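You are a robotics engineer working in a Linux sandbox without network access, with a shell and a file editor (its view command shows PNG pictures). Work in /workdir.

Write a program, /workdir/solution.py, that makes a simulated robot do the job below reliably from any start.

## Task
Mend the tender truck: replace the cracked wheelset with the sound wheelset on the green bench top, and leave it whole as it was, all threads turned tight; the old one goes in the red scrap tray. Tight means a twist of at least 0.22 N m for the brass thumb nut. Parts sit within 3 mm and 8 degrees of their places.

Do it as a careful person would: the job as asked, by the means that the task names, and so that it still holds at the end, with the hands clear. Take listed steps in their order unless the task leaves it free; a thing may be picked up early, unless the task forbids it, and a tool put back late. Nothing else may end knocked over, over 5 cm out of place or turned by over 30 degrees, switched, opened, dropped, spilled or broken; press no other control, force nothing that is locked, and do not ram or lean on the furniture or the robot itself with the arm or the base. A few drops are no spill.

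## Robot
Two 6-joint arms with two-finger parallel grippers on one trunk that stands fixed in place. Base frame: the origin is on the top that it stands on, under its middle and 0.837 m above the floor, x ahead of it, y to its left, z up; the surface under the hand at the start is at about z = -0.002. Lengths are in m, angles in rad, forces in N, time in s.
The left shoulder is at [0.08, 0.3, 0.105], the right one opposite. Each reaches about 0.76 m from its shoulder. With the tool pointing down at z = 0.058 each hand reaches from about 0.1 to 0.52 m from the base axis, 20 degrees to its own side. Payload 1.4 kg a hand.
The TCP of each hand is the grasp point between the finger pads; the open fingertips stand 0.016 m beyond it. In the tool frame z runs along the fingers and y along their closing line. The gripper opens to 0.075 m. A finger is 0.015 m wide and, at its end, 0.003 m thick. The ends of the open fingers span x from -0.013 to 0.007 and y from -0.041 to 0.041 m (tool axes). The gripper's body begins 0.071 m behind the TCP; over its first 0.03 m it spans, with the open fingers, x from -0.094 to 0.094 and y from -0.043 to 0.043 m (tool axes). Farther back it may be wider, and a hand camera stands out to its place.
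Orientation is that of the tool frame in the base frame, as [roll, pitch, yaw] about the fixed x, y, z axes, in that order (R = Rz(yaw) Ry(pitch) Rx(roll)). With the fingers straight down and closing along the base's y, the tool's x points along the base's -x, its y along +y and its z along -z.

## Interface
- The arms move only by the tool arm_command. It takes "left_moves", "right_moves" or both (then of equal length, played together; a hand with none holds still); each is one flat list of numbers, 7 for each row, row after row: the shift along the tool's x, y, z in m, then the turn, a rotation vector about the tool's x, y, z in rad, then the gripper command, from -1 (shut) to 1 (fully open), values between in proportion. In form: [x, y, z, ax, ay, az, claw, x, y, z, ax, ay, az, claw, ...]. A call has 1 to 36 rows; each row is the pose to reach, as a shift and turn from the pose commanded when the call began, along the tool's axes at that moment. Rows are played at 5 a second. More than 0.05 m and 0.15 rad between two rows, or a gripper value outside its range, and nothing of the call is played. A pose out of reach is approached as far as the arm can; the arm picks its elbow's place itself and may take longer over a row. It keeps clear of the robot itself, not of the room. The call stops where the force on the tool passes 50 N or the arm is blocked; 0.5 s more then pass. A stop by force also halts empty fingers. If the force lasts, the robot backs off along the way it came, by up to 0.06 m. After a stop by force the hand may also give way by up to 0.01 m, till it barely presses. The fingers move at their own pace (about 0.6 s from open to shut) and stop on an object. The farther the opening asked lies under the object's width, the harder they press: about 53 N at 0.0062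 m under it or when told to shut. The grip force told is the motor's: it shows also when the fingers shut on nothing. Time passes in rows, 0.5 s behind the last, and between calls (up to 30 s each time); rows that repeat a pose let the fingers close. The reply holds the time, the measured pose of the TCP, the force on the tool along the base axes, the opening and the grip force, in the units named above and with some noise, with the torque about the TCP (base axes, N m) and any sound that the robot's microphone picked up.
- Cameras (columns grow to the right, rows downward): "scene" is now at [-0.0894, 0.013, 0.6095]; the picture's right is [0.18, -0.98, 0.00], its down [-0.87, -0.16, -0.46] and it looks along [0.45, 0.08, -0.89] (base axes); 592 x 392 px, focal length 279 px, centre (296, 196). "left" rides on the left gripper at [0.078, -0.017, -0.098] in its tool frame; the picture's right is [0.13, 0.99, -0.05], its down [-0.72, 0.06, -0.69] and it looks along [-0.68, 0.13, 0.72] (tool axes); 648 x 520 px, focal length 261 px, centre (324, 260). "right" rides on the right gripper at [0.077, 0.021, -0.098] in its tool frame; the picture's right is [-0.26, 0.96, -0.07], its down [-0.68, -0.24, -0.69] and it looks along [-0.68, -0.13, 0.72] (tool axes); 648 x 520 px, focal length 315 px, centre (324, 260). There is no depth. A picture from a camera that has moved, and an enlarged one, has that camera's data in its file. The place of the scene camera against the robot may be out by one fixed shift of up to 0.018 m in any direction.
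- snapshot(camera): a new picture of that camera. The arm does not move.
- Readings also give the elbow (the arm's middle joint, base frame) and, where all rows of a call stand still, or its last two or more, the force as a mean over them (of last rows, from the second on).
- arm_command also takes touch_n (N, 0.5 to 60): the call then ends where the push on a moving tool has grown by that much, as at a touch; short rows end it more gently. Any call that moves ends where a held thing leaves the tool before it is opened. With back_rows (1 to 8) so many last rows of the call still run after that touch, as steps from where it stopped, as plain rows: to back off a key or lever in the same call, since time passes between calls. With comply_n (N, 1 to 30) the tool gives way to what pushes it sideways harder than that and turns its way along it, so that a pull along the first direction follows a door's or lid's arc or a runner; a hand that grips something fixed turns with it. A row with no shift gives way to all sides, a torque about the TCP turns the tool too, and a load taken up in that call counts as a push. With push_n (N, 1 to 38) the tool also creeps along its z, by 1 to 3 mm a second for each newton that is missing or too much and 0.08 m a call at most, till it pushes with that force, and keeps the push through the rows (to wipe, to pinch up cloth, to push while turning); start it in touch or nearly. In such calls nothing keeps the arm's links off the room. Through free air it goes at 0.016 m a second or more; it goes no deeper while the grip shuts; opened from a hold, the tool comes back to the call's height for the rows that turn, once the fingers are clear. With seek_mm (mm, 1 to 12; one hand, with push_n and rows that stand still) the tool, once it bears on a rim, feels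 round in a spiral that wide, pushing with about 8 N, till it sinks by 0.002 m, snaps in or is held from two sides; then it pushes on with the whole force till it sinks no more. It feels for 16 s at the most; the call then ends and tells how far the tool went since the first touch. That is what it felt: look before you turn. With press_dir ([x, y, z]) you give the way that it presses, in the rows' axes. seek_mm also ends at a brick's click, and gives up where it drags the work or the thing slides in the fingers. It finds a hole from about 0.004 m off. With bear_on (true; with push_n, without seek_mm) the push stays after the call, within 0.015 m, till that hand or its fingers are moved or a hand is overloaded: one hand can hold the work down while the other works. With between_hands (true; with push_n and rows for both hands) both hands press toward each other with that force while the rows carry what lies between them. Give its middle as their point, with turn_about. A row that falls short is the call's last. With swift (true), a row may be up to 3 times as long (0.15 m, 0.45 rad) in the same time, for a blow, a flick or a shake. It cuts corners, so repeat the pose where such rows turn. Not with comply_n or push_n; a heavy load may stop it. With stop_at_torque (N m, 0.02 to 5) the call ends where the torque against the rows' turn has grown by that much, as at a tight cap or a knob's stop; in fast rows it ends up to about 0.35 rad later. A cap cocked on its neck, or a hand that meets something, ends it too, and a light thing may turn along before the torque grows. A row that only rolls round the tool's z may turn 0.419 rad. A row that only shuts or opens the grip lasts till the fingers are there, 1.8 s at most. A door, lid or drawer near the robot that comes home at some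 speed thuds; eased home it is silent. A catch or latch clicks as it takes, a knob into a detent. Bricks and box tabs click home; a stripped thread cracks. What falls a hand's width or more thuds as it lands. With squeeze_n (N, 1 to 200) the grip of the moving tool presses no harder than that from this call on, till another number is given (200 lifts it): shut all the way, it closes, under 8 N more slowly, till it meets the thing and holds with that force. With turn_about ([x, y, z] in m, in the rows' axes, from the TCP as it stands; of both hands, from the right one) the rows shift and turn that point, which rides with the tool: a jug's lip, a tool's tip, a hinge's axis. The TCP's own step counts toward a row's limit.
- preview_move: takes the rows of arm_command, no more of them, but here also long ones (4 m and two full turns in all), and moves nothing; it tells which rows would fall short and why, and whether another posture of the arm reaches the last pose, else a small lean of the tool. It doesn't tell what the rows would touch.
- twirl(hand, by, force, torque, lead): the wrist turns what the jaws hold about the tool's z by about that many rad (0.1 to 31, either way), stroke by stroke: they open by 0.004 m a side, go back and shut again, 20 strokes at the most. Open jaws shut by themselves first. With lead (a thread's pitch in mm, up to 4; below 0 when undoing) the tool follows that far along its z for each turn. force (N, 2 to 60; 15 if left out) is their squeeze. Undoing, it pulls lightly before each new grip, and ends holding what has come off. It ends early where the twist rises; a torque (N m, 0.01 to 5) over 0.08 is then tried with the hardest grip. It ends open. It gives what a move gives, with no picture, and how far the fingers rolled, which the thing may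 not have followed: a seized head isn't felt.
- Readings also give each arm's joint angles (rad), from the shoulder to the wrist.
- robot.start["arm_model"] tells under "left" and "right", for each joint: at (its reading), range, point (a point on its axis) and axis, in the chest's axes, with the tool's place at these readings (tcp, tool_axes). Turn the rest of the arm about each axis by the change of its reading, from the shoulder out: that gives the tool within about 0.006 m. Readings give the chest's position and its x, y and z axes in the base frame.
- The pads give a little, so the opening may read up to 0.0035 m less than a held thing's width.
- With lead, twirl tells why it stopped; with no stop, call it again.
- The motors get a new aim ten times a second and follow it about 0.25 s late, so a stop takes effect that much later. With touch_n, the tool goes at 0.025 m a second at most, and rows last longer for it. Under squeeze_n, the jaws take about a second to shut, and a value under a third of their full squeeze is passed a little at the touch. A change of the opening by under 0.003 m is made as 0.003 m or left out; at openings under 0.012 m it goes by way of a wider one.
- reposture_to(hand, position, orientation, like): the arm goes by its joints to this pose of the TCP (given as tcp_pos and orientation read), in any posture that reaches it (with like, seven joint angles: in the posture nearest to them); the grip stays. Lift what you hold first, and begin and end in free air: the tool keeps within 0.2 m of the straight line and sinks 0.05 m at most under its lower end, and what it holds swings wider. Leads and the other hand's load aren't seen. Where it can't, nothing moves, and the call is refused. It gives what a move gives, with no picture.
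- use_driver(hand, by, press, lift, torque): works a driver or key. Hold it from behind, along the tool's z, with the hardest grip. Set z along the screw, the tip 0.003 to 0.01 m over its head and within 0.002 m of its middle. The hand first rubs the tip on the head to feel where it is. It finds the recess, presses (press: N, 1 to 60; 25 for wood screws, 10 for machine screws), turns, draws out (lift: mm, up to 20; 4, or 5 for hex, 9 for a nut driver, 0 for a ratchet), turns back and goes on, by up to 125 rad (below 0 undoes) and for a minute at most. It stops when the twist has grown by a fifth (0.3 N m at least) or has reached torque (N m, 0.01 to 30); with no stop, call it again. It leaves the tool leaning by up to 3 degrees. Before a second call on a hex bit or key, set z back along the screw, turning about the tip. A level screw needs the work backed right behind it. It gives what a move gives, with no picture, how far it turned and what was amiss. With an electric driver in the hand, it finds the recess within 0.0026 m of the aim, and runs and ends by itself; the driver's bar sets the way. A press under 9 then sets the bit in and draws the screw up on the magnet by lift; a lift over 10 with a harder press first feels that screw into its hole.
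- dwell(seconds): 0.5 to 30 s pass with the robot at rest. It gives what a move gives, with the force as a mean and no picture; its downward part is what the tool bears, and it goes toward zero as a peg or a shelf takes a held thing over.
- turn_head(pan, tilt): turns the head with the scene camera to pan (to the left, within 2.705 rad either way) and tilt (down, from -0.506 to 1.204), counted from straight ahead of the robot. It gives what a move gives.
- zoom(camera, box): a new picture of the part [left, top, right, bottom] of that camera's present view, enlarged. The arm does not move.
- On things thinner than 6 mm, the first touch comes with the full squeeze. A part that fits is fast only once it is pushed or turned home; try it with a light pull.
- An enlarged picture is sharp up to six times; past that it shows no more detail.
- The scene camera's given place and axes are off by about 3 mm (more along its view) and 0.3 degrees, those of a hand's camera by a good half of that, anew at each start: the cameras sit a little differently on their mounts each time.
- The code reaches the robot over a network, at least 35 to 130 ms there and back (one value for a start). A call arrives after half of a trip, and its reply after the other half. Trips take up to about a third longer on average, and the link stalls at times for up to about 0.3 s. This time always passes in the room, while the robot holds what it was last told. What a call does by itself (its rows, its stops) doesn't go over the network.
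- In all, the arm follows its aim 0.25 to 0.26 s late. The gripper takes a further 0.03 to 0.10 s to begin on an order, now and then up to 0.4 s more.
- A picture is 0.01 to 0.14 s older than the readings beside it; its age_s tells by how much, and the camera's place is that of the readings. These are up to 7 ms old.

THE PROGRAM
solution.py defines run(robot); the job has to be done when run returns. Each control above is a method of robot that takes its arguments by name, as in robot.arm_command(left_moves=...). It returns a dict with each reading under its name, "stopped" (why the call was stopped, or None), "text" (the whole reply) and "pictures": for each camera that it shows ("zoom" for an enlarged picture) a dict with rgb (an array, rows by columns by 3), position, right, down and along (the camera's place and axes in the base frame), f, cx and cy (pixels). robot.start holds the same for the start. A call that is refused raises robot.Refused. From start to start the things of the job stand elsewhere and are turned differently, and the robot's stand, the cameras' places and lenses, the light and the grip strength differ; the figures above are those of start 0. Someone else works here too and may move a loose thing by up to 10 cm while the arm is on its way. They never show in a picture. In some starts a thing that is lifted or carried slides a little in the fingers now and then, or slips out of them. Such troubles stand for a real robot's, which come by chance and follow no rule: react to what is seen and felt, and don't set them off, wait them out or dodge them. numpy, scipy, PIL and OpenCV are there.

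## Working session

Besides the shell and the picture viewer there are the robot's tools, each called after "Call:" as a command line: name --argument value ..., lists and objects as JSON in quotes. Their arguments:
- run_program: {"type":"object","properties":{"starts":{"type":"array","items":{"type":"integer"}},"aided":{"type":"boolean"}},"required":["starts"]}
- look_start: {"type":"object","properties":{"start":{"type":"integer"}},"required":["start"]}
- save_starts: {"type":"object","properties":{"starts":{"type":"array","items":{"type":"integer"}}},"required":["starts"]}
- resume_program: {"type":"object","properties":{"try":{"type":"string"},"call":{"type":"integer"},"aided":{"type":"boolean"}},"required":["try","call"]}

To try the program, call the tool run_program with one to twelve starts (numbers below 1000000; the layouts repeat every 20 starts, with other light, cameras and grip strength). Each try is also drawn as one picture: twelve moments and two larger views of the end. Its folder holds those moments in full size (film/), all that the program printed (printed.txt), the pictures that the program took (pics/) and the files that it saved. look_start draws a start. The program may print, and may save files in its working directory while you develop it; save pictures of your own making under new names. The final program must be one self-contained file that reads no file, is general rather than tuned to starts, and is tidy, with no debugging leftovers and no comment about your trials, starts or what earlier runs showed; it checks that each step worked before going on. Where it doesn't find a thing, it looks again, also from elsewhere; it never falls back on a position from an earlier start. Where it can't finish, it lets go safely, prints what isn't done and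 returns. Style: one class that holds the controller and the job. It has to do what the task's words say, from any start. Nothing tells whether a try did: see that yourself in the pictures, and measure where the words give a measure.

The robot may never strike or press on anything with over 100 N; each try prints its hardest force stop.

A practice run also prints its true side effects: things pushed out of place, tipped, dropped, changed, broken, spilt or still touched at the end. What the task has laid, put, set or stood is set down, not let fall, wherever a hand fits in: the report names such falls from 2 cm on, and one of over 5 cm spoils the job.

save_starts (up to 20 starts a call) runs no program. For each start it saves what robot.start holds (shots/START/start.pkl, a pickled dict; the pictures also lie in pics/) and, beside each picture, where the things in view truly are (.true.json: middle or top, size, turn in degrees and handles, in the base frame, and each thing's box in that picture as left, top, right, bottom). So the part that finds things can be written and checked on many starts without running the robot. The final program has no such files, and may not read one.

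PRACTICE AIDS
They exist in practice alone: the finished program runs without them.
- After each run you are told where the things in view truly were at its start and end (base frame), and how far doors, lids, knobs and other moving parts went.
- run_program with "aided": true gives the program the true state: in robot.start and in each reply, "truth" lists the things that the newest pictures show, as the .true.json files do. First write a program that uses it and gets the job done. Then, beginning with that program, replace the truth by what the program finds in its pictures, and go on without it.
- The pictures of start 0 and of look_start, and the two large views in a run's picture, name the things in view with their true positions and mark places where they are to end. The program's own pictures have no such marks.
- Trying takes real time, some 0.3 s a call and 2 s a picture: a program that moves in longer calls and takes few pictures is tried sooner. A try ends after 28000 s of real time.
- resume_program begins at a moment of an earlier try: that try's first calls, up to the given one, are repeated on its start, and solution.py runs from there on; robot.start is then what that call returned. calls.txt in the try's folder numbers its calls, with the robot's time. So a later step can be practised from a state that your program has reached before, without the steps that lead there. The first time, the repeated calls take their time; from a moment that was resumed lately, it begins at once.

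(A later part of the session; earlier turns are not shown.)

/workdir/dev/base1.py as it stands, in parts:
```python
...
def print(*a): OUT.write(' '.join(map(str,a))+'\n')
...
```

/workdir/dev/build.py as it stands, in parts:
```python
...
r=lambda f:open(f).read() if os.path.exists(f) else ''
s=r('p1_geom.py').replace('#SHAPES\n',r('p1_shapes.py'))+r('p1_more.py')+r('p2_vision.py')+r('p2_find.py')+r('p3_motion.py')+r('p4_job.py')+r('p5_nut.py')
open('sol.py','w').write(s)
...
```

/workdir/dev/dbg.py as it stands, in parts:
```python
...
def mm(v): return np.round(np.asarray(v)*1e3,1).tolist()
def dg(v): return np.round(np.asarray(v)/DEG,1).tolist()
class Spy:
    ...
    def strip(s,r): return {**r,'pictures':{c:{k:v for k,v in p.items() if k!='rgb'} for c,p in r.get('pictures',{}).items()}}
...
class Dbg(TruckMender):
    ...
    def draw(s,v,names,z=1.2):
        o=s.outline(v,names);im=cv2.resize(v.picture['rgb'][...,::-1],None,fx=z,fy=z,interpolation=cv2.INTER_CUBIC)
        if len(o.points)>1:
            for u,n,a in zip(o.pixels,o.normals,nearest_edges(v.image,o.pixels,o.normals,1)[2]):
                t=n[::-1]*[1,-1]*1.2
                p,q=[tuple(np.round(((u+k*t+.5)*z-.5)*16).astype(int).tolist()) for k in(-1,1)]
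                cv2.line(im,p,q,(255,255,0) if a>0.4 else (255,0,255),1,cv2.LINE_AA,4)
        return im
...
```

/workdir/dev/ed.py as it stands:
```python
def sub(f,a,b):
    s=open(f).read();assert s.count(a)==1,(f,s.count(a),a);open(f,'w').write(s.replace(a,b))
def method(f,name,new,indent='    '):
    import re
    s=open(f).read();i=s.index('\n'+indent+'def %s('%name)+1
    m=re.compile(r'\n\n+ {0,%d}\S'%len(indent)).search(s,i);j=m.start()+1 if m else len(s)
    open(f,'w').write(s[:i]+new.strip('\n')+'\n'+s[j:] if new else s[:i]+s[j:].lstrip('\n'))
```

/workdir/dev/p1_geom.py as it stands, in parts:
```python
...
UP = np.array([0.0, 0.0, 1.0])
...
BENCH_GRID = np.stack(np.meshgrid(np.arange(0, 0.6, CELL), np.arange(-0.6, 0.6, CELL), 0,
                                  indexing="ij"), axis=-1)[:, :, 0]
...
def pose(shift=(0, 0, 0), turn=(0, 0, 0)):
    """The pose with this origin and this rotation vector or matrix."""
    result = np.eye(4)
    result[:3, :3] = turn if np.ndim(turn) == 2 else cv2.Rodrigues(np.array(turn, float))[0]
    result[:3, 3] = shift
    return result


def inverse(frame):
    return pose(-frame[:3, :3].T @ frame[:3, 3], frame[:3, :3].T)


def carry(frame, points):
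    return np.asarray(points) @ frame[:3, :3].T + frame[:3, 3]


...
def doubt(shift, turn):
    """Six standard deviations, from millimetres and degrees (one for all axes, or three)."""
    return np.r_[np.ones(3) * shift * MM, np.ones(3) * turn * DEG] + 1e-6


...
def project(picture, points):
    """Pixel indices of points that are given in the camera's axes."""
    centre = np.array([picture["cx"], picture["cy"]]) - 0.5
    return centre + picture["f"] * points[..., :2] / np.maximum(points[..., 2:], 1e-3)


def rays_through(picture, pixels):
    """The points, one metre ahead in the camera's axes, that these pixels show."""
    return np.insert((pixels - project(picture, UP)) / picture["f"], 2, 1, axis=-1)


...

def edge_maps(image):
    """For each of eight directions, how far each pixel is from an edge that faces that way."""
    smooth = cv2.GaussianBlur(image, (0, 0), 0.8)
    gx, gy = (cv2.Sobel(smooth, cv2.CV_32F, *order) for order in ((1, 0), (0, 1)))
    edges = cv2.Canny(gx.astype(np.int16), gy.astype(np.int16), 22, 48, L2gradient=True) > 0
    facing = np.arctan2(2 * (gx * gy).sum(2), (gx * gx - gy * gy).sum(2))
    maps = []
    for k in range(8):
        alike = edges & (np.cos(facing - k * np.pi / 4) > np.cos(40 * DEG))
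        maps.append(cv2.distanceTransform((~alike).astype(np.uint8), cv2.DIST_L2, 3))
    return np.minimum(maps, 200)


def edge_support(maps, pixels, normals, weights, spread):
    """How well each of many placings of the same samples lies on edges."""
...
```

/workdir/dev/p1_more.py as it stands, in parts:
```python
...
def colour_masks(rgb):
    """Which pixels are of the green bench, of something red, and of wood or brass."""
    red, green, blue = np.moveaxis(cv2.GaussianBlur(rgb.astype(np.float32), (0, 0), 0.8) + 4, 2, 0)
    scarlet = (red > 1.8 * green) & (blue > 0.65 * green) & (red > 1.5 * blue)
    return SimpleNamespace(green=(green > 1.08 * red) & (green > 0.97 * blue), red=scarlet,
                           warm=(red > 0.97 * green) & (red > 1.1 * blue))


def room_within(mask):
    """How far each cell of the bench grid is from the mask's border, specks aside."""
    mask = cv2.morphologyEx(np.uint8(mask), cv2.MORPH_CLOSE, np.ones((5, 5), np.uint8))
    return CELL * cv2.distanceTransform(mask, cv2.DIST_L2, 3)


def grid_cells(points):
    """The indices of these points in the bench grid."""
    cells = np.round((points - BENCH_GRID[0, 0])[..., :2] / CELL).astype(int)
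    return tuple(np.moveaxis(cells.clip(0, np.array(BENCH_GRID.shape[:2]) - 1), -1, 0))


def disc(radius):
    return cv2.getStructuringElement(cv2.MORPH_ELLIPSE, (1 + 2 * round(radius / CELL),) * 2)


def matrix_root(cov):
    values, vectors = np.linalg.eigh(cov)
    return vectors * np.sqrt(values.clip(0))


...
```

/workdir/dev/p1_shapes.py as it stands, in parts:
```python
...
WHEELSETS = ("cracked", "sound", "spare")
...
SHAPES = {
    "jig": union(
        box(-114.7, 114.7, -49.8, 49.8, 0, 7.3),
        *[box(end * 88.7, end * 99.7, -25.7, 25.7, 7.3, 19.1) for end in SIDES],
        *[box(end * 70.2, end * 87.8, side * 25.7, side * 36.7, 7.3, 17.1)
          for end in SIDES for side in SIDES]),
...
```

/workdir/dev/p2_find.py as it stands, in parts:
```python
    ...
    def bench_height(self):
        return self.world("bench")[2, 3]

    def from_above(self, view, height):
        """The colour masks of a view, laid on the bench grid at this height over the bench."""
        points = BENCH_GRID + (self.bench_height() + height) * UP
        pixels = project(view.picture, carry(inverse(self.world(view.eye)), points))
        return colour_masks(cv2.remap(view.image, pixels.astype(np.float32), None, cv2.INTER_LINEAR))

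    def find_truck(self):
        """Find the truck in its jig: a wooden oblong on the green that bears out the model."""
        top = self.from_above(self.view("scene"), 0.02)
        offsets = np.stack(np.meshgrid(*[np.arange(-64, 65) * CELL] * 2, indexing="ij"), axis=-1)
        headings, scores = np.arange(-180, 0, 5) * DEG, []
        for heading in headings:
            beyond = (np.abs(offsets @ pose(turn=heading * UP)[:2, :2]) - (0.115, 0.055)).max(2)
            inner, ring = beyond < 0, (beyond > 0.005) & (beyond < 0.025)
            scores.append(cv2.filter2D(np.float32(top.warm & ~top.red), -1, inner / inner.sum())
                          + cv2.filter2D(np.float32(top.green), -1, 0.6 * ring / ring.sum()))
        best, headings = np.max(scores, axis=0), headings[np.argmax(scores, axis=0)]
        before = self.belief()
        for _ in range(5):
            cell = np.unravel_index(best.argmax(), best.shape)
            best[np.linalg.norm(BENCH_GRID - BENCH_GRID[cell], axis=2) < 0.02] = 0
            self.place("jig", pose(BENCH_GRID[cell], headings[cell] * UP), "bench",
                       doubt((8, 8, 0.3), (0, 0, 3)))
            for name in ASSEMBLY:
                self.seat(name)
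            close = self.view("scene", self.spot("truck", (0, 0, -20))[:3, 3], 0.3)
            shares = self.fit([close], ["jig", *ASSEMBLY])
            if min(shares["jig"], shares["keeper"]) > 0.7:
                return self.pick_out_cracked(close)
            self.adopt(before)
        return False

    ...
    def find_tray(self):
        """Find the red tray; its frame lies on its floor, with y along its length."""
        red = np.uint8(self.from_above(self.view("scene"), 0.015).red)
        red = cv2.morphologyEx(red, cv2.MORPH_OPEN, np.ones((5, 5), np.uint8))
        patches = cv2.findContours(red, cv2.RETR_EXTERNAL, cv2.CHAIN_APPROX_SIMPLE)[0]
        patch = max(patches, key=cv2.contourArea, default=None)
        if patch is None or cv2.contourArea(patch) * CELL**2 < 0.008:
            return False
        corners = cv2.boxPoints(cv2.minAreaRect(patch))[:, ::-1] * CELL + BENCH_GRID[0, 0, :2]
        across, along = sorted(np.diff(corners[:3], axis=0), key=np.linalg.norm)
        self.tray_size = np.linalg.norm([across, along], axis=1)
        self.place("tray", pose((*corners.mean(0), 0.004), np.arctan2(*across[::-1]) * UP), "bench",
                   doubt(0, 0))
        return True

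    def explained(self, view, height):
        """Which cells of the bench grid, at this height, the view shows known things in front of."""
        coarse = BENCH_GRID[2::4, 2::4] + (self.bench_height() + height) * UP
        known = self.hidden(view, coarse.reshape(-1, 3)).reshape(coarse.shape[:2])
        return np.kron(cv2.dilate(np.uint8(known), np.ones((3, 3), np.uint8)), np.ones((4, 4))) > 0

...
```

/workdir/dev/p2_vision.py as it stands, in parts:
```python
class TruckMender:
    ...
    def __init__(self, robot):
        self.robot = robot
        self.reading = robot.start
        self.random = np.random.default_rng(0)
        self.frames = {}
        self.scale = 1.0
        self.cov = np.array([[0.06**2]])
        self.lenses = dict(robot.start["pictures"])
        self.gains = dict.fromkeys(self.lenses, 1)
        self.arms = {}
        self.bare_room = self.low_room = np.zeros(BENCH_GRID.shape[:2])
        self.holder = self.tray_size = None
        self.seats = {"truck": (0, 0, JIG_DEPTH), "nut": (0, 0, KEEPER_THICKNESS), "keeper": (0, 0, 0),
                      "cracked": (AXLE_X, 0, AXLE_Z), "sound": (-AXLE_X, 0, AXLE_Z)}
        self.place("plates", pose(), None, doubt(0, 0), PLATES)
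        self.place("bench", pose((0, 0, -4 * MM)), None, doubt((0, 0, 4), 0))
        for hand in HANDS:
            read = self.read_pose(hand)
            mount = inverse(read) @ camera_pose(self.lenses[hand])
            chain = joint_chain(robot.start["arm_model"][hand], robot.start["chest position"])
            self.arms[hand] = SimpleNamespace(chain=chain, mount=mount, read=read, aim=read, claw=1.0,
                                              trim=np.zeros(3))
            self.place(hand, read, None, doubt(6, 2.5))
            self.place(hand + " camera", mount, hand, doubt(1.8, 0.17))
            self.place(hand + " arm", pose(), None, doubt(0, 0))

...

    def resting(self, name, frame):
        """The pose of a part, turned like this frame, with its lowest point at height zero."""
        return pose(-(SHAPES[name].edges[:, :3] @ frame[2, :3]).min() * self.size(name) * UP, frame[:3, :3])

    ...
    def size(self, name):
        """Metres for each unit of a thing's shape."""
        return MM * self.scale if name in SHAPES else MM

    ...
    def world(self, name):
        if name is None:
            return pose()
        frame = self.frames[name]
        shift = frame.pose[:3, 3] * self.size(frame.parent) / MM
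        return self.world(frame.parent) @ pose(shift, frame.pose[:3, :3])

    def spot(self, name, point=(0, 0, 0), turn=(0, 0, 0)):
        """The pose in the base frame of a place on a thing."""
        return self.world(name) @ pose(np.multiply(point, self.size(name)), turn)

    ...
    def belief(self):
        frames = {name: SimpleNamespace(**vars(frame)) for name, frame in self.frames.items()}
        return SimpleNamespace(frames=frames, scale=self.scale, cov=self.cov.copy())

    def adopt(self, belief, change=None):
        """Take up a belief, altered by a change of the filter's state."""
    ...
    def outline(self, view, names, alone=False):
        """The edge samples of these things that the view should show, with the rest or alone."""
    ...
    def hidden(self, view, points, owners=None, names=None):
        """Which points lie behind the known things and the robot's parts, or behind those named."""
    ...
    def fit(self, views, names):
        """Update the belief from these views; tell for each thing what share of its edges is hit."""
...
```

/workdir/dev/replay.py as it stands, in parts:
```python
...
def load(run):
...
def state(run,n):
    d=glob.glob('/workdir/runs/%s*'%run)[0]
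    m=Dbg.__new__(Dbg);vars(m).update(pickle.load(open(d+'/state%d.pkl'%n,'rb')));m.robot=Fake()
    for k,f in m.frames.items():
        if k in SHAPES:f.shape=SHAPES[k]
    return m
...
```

View /workdir/dev/a.png

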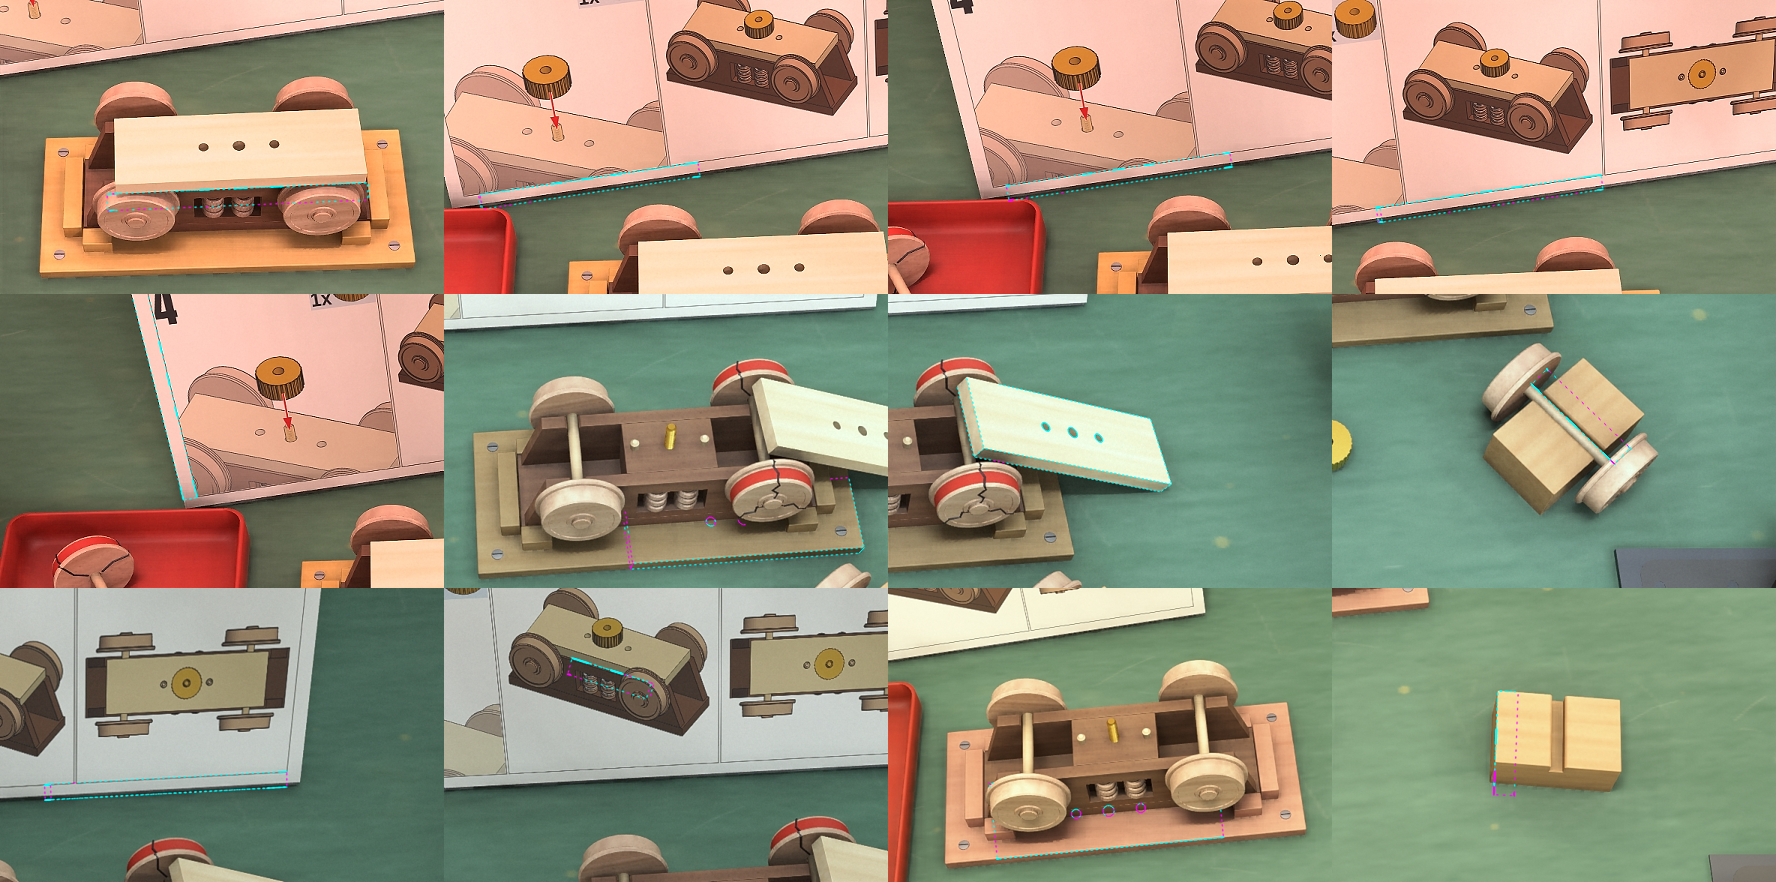

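```bash
cd /workdir/dev; python3 - <<'E'
from ed import *
sub('p1_geom.py','def edge_maps(image):','def edge_maps(image, mask=True):')
sub('p1_geom.py','alike = edges & (','alike = edges & mask & (')
sub('p1_more.py','''def matrix_root(''','''def stoutness(pixels):
    """One for an outline that tells a part's shape, and less for a mere strip."""
    long, short = np.linalg.svd(pixels - pixels.mean(0), compute_uv=False)
    return min(1, 4 * short / long)


def matrix_root(''')
method('p2_find.py','from_above','''
    def from_above(self, view, height=0.0):
        """A view's colours, laid on the bench grid at this height over the bench."""
        points = BENCH_GRID + (self.bench_height() + height) * UP
        pixels = project(view.picture, carry(inverse(self.world(view.eye)), points))
        return cv2.remap(view.image, pixels.astype(np.float32), None, cv2.INTER_LINEAR)

    def points_at(self, view, pixels, height):
        """The points at this height that a view shows in these pixels."""
        camera = self.world(view.eye)
        rays = rays_through(view.picture, pixels) @ camera[:3, :3].T
        return camera[:3, 3] + rays * (height - camera[2, 3]) / rays[..., 2:].clip(None, -0.01)
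''')
sub('p2_find.py','top = self.from_above(self.view("scene"), 0.02)','top = colour_masks(self.from_above(self.view("scene"), 0.02))')
sub('p2_find.py','np.uint8(self.from_above(self.view("scene"), 0.015).red)','np.uint8(colour_masks(self.from_above(self.view("scene"), 0.015)).red)')
s=open('p2_find.py').read();s=s[:s.index('    def explained(')]+'''    def explained(self, view):
        """Which cells of the bench grid the view shows known things in front of."""
        coarse = BENCH_GRID[2::4, 2::4] + self.bench_height() * UP
        known = self.hidden(view, coarse.reshape(-1, 3)).reshape(coarse.shape[:2])
        return grown(np.kron(known, np.ones((4, 4))), 0.01)

    def survey(self):
        """Map where the bench is bare, and where nothing stands on it that may be tall."""
        view = self.view("scene")
        floor = colour_masks(self.from_above(view))
        plates = (np.abs(BENCH_GRID[..., :2]) < (0.12, 0.42)).all(2)
        low = grown(floor.red, 0.012) | plates | self.explained(view)
        for place in self.holder_places:
            low |= np.linalg.norm(BENCH_GRID - place, axis=2) < 0.075
        self.bare_room, self.low_room = room_within(floor.green), room_within(floor.green | low)

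    def strange_wood(self):
        """The cells of the bench grid with unexplained wood on them, amid the green."""
        view = self.view("scene")
        self.first_sight = self.from_above(view)
        floor = colour_masks(self.first_sight)
        return (floor.warm & ~self.explained(view) & ~grown(floor.red, 0.012)
                & (density(floor.green, 0.07) > 0.2))

    def newcomers(self):
        """The cells of the bench grid with something on them that was not there at first."""
        floor = self.from_above(self.view("scene"))
        changed = np.abs(cv2.GaussianBlur(floor - self.first_sight, (0, 0), 1)).max(2) > 22
        return changed & ~colour_masks(floor).green

    def guesses(self, name, view, mask, middle, tumbled):
        """Poses near a point at which a part would explain many edges in the mask, the best first."""
        maps, back = edge_maps(view.image, mask), inverse(self.world(view.eye))
        centres = np.float32(5 * np.argwhere((mask & ~colour_masks(view.image).green)[::5, ::5])[:, ::-1])
        guesses = []
        for heading in np.linspace(0, 2 * np.pi, 1501 if tumbled else 75, endpoint=False):
            roll = self.random.normal(0, self.random.choice((0.1, 0.4, 1.5)))
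            pitch, height = self.random.uniform(-0.85, 0.85) ** 3, 0.08 * self.random.random() ** 2
            turn = Rotation.from_euler("xyz", (tumbled * roll, tumbled * pitch, heading)).as_matrix()
            guess = pose((*middle[:2], self.bench_height() + tumbled * height)) @ self.resting(name, turn)
            self.place(name, guess, None, doubt(0, 0))
            samples = self.outline(view, [name], alone=True)
            spots = self.points_at(view, centres, guess[2, 3])
            near = np.linalg.norm(spots - guess[:3, 3], axis=1) < 0.075
            if len(samples.points) > 12 and near.any():
                some = self.random.permutation(len(samples.points))[:90]
                template = samples.pixels[some] - project(view.picture, carry(back, guess[:3, 3]))
                support = edge_support(maps, centres[near, None] + np.float32(template),
                                       samples.normals[some], samples.weights[some], 3)
                guesses.append((support.max() * stoutness(template), pose(spots[near][support.argmax()], turn)))
        return [guess for _, guess in sorted(guesses, key=lambda g: -g[0])]

    def likeness(self, name, view, mask):
        """Fit a part to a view, and tell how well it shows there within the mask."""
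        share = self.fit([view], [name])[name]
        shown, whole = (self.outline(view, [name], alone) for alone in (False, True))
        if len(shown.points) < 12:
            return 0.0
        columns, rows = np.int32(shown.pixels).T
        return share * stoutness(shown.pixels) * min(1, 1.2 * mask[rows, columns].sum() / len(whole.points))

    def hunt(self, name, view, middle, suspects, tumbled):
        """Look for a part near a point, lying level or anyhow; give the best likeness and belief."""
        pixels = np.moveaxis(np.indices(view.image.shape[:2])[::-1], 0, -1)
        mask = grown(suspects, 0.015)[grid_cells(self.points_at(view, pixels, self.bench_height()))]
        play = doubt((4, 4, 8), 6) if tumbled else doubt((3, 3, 2.5), (1, 1, 3))
        before = self.belief()
        fits, tried = [(0.0, before)], []
        for guess in self.guesses(name, view, mask, middle, tumbled):
            rivals = sum(np.linalg.norm((guess - other)[:2, 3]) < 0.012 for other in tried)
            if rivals < 4 and len(tried) < (20 if tumbled else 3):
                tried.append(guess)
                for _ in range(2):
                    self.adopt(before)
                    self.place(name, guess, None, play)
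                    share, guess = self.likeness(name, view, mask), self.world(name)
                fits.append((share, self.belief()))
        self.adopt(before)
        return max(fits, key=lambda fit: fit[0])

    def find(self, name, near, suspects, tumbled):
        """Search these cells of the bench grid for a part, beginning near a point."""
        self.place(name, pose(near - UP), None, doubt(0, 0))
        eye, middles = self.world("scene camera")[:3, 3], []
        scores = density(suspects, 0.012 if name == "nut" else 0.04)
        while scores.max() > 0.2:
            cell = BENCH_GRID[np.unravel_index(scores.argmax(), scores.shape)]
            scores[np.linalg.norm(BENCH_GRID - cell, axis=2) < 0.06] = 0
            middles.append(cell + 0.05 * (eye - cell))
        best = (0.0, None)
        for middle in sorted(middles, key=lambda m: np.linalg.norm(m - near))[:12]:
            found = self.hunt(name, self.view("scene", middle, 0.28), middle, suspects, tumbled)
            best = max(best, found, key=lambda fit: fit[0])
            if best[0] > (0.65 if name in WHEELSETS else 0.85):
                break
        if best[0] > 0.55:
            self.adopt(best[1])
        return best[0] > 0.55
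'''
open('p2_find.py','w').write(s)
sub('p1_more.py','''def stoutness(''','''def grown(mask, radius):
    return cv2.dilate(np.uint8(mask), disc(radius)) > 0


def density(mask, radius):
    """The share of the mask within this radius of each cell of the bench grid."""
    return cv2.filter2D(np.float32(mask), -1, np.float32(disc(radius)) / disc(radius).sum())


def stoutness(''')
sub('p2_vision.py','''        self.holder = self.tray_size = None
''','''        self.first_sight = self.tray_size = None
        self.holder_places = []
''')
sub('p2_vision.py','''    def resting(self, name, frame):
        """The pose of a part, turned like this frame, with its lowest point at height zero."""
        return pose(-(SHAPES[name].edges[:, :3] @ frame[2, :3]).min() * self.size(name) * UP, frame[:3, :3])''','''    def resting(self, name, turn):
        """The pose of a part that is turned by this matrix and has its lowest point at height zero."""
        return pose(-(SHAPES[name].edges[:, :3] @ turn[2]).min() * self.size(name) * UP, turn)''')
E
python3 build.py dbg.py xa.py
cat > t12.py <<'E'
exec(open('/workdir/dev/replay.py').read())
Dbg.DRAW=False
log=lambda *a:None
ims=[]
for run,st,full,calls in (('017_start9',284,288,(287,291)),('017_start16',176,180,(179,181,182)),('017_start8',314,318,(317,319)),('017_start18',311,314,(313,315))):
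  T=load(run);name='nut' if st==311 else 'keeper'
  for n in calls:
    m=state(run,st);m.first_sight=m.from_above(view(m,T,10));view(m,T,full);S=m.newcomers()
    if n==calls[0] and name=='keeper':ims.append(np.dstack([np.uint8(S[::-1,::-1])*255]*3))
    v=view(m,T,n);mid=m.points_at(v,np.array([296.,196]),.04);m.place(name,pose(-UP),None,doubt(0,0))
    t=time.time();q,b=m.hunt(name,v,mid,S,True);m.adopt(b);W=m.spot(name,(0,0,4.5))
    print(run,n,'%.2f %.0fs'%(q,time.time()-t),mm(W[:3,3]),dg(np.arccos(W[2,2])),[(t['centre'],t['tilt']) for t in m.robot.truth if ' '+name in t['name'] and 'centre' in t])
    ims.append(m.draw(v,[name],.75))
cv2.imwrite('/workdir/dev/a.png',np.vstack([np.hstack([cv2.resize(i,(370,245)) for i in ims[i:i+4]]) for i in range(0,12,4)]))
E
OMP_NUM_THREADS=1 python3 t12.py
```

```text
017_start9 287 0.66 11s [309.1, -11.4, 53.8] 177.5 [([0.289, -0.007, 0.08], 2)]
017_start9 291 0.16 8s [377.3, -60.0, 8.0] 40.4 [([0.289, -0.007, 0.08], 2)]
017_start16 179 0.62 13s [266.8, -31.1, 79.4] 10.5 [([0.303, -0.167, 0.036], 28)]
017_start16 181 0.97 12s [306.0, -168.4, 31.8] 28.3 [([0.303, -0.167, 0.036], 28)]
017_start16 182 0.20 7s [208.2, -114.0, 118.6] 50.7 [([0.303, -0.167, 0.036], 28)]
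017_start8 317 0.73 13s [279.2, 66.0, 78.7] 102.2 [([0.144, 0.116, 0.003], 0)]
017_start8 319 0.45 11s [139.1, -98.4, 77.6] 59.1 [([0.144, 0.116, 0.003], 0)]
017_start18 313 0.65 6s [303.7, 9.5, 69.8] 125.2 [([0.251, -0.045, 0.006], 0)]
017_start18 315 0.93 7s [254.3, -45.4, -1.4] 1.8 [([0.251, -0.045, 0.006], 0)]
```

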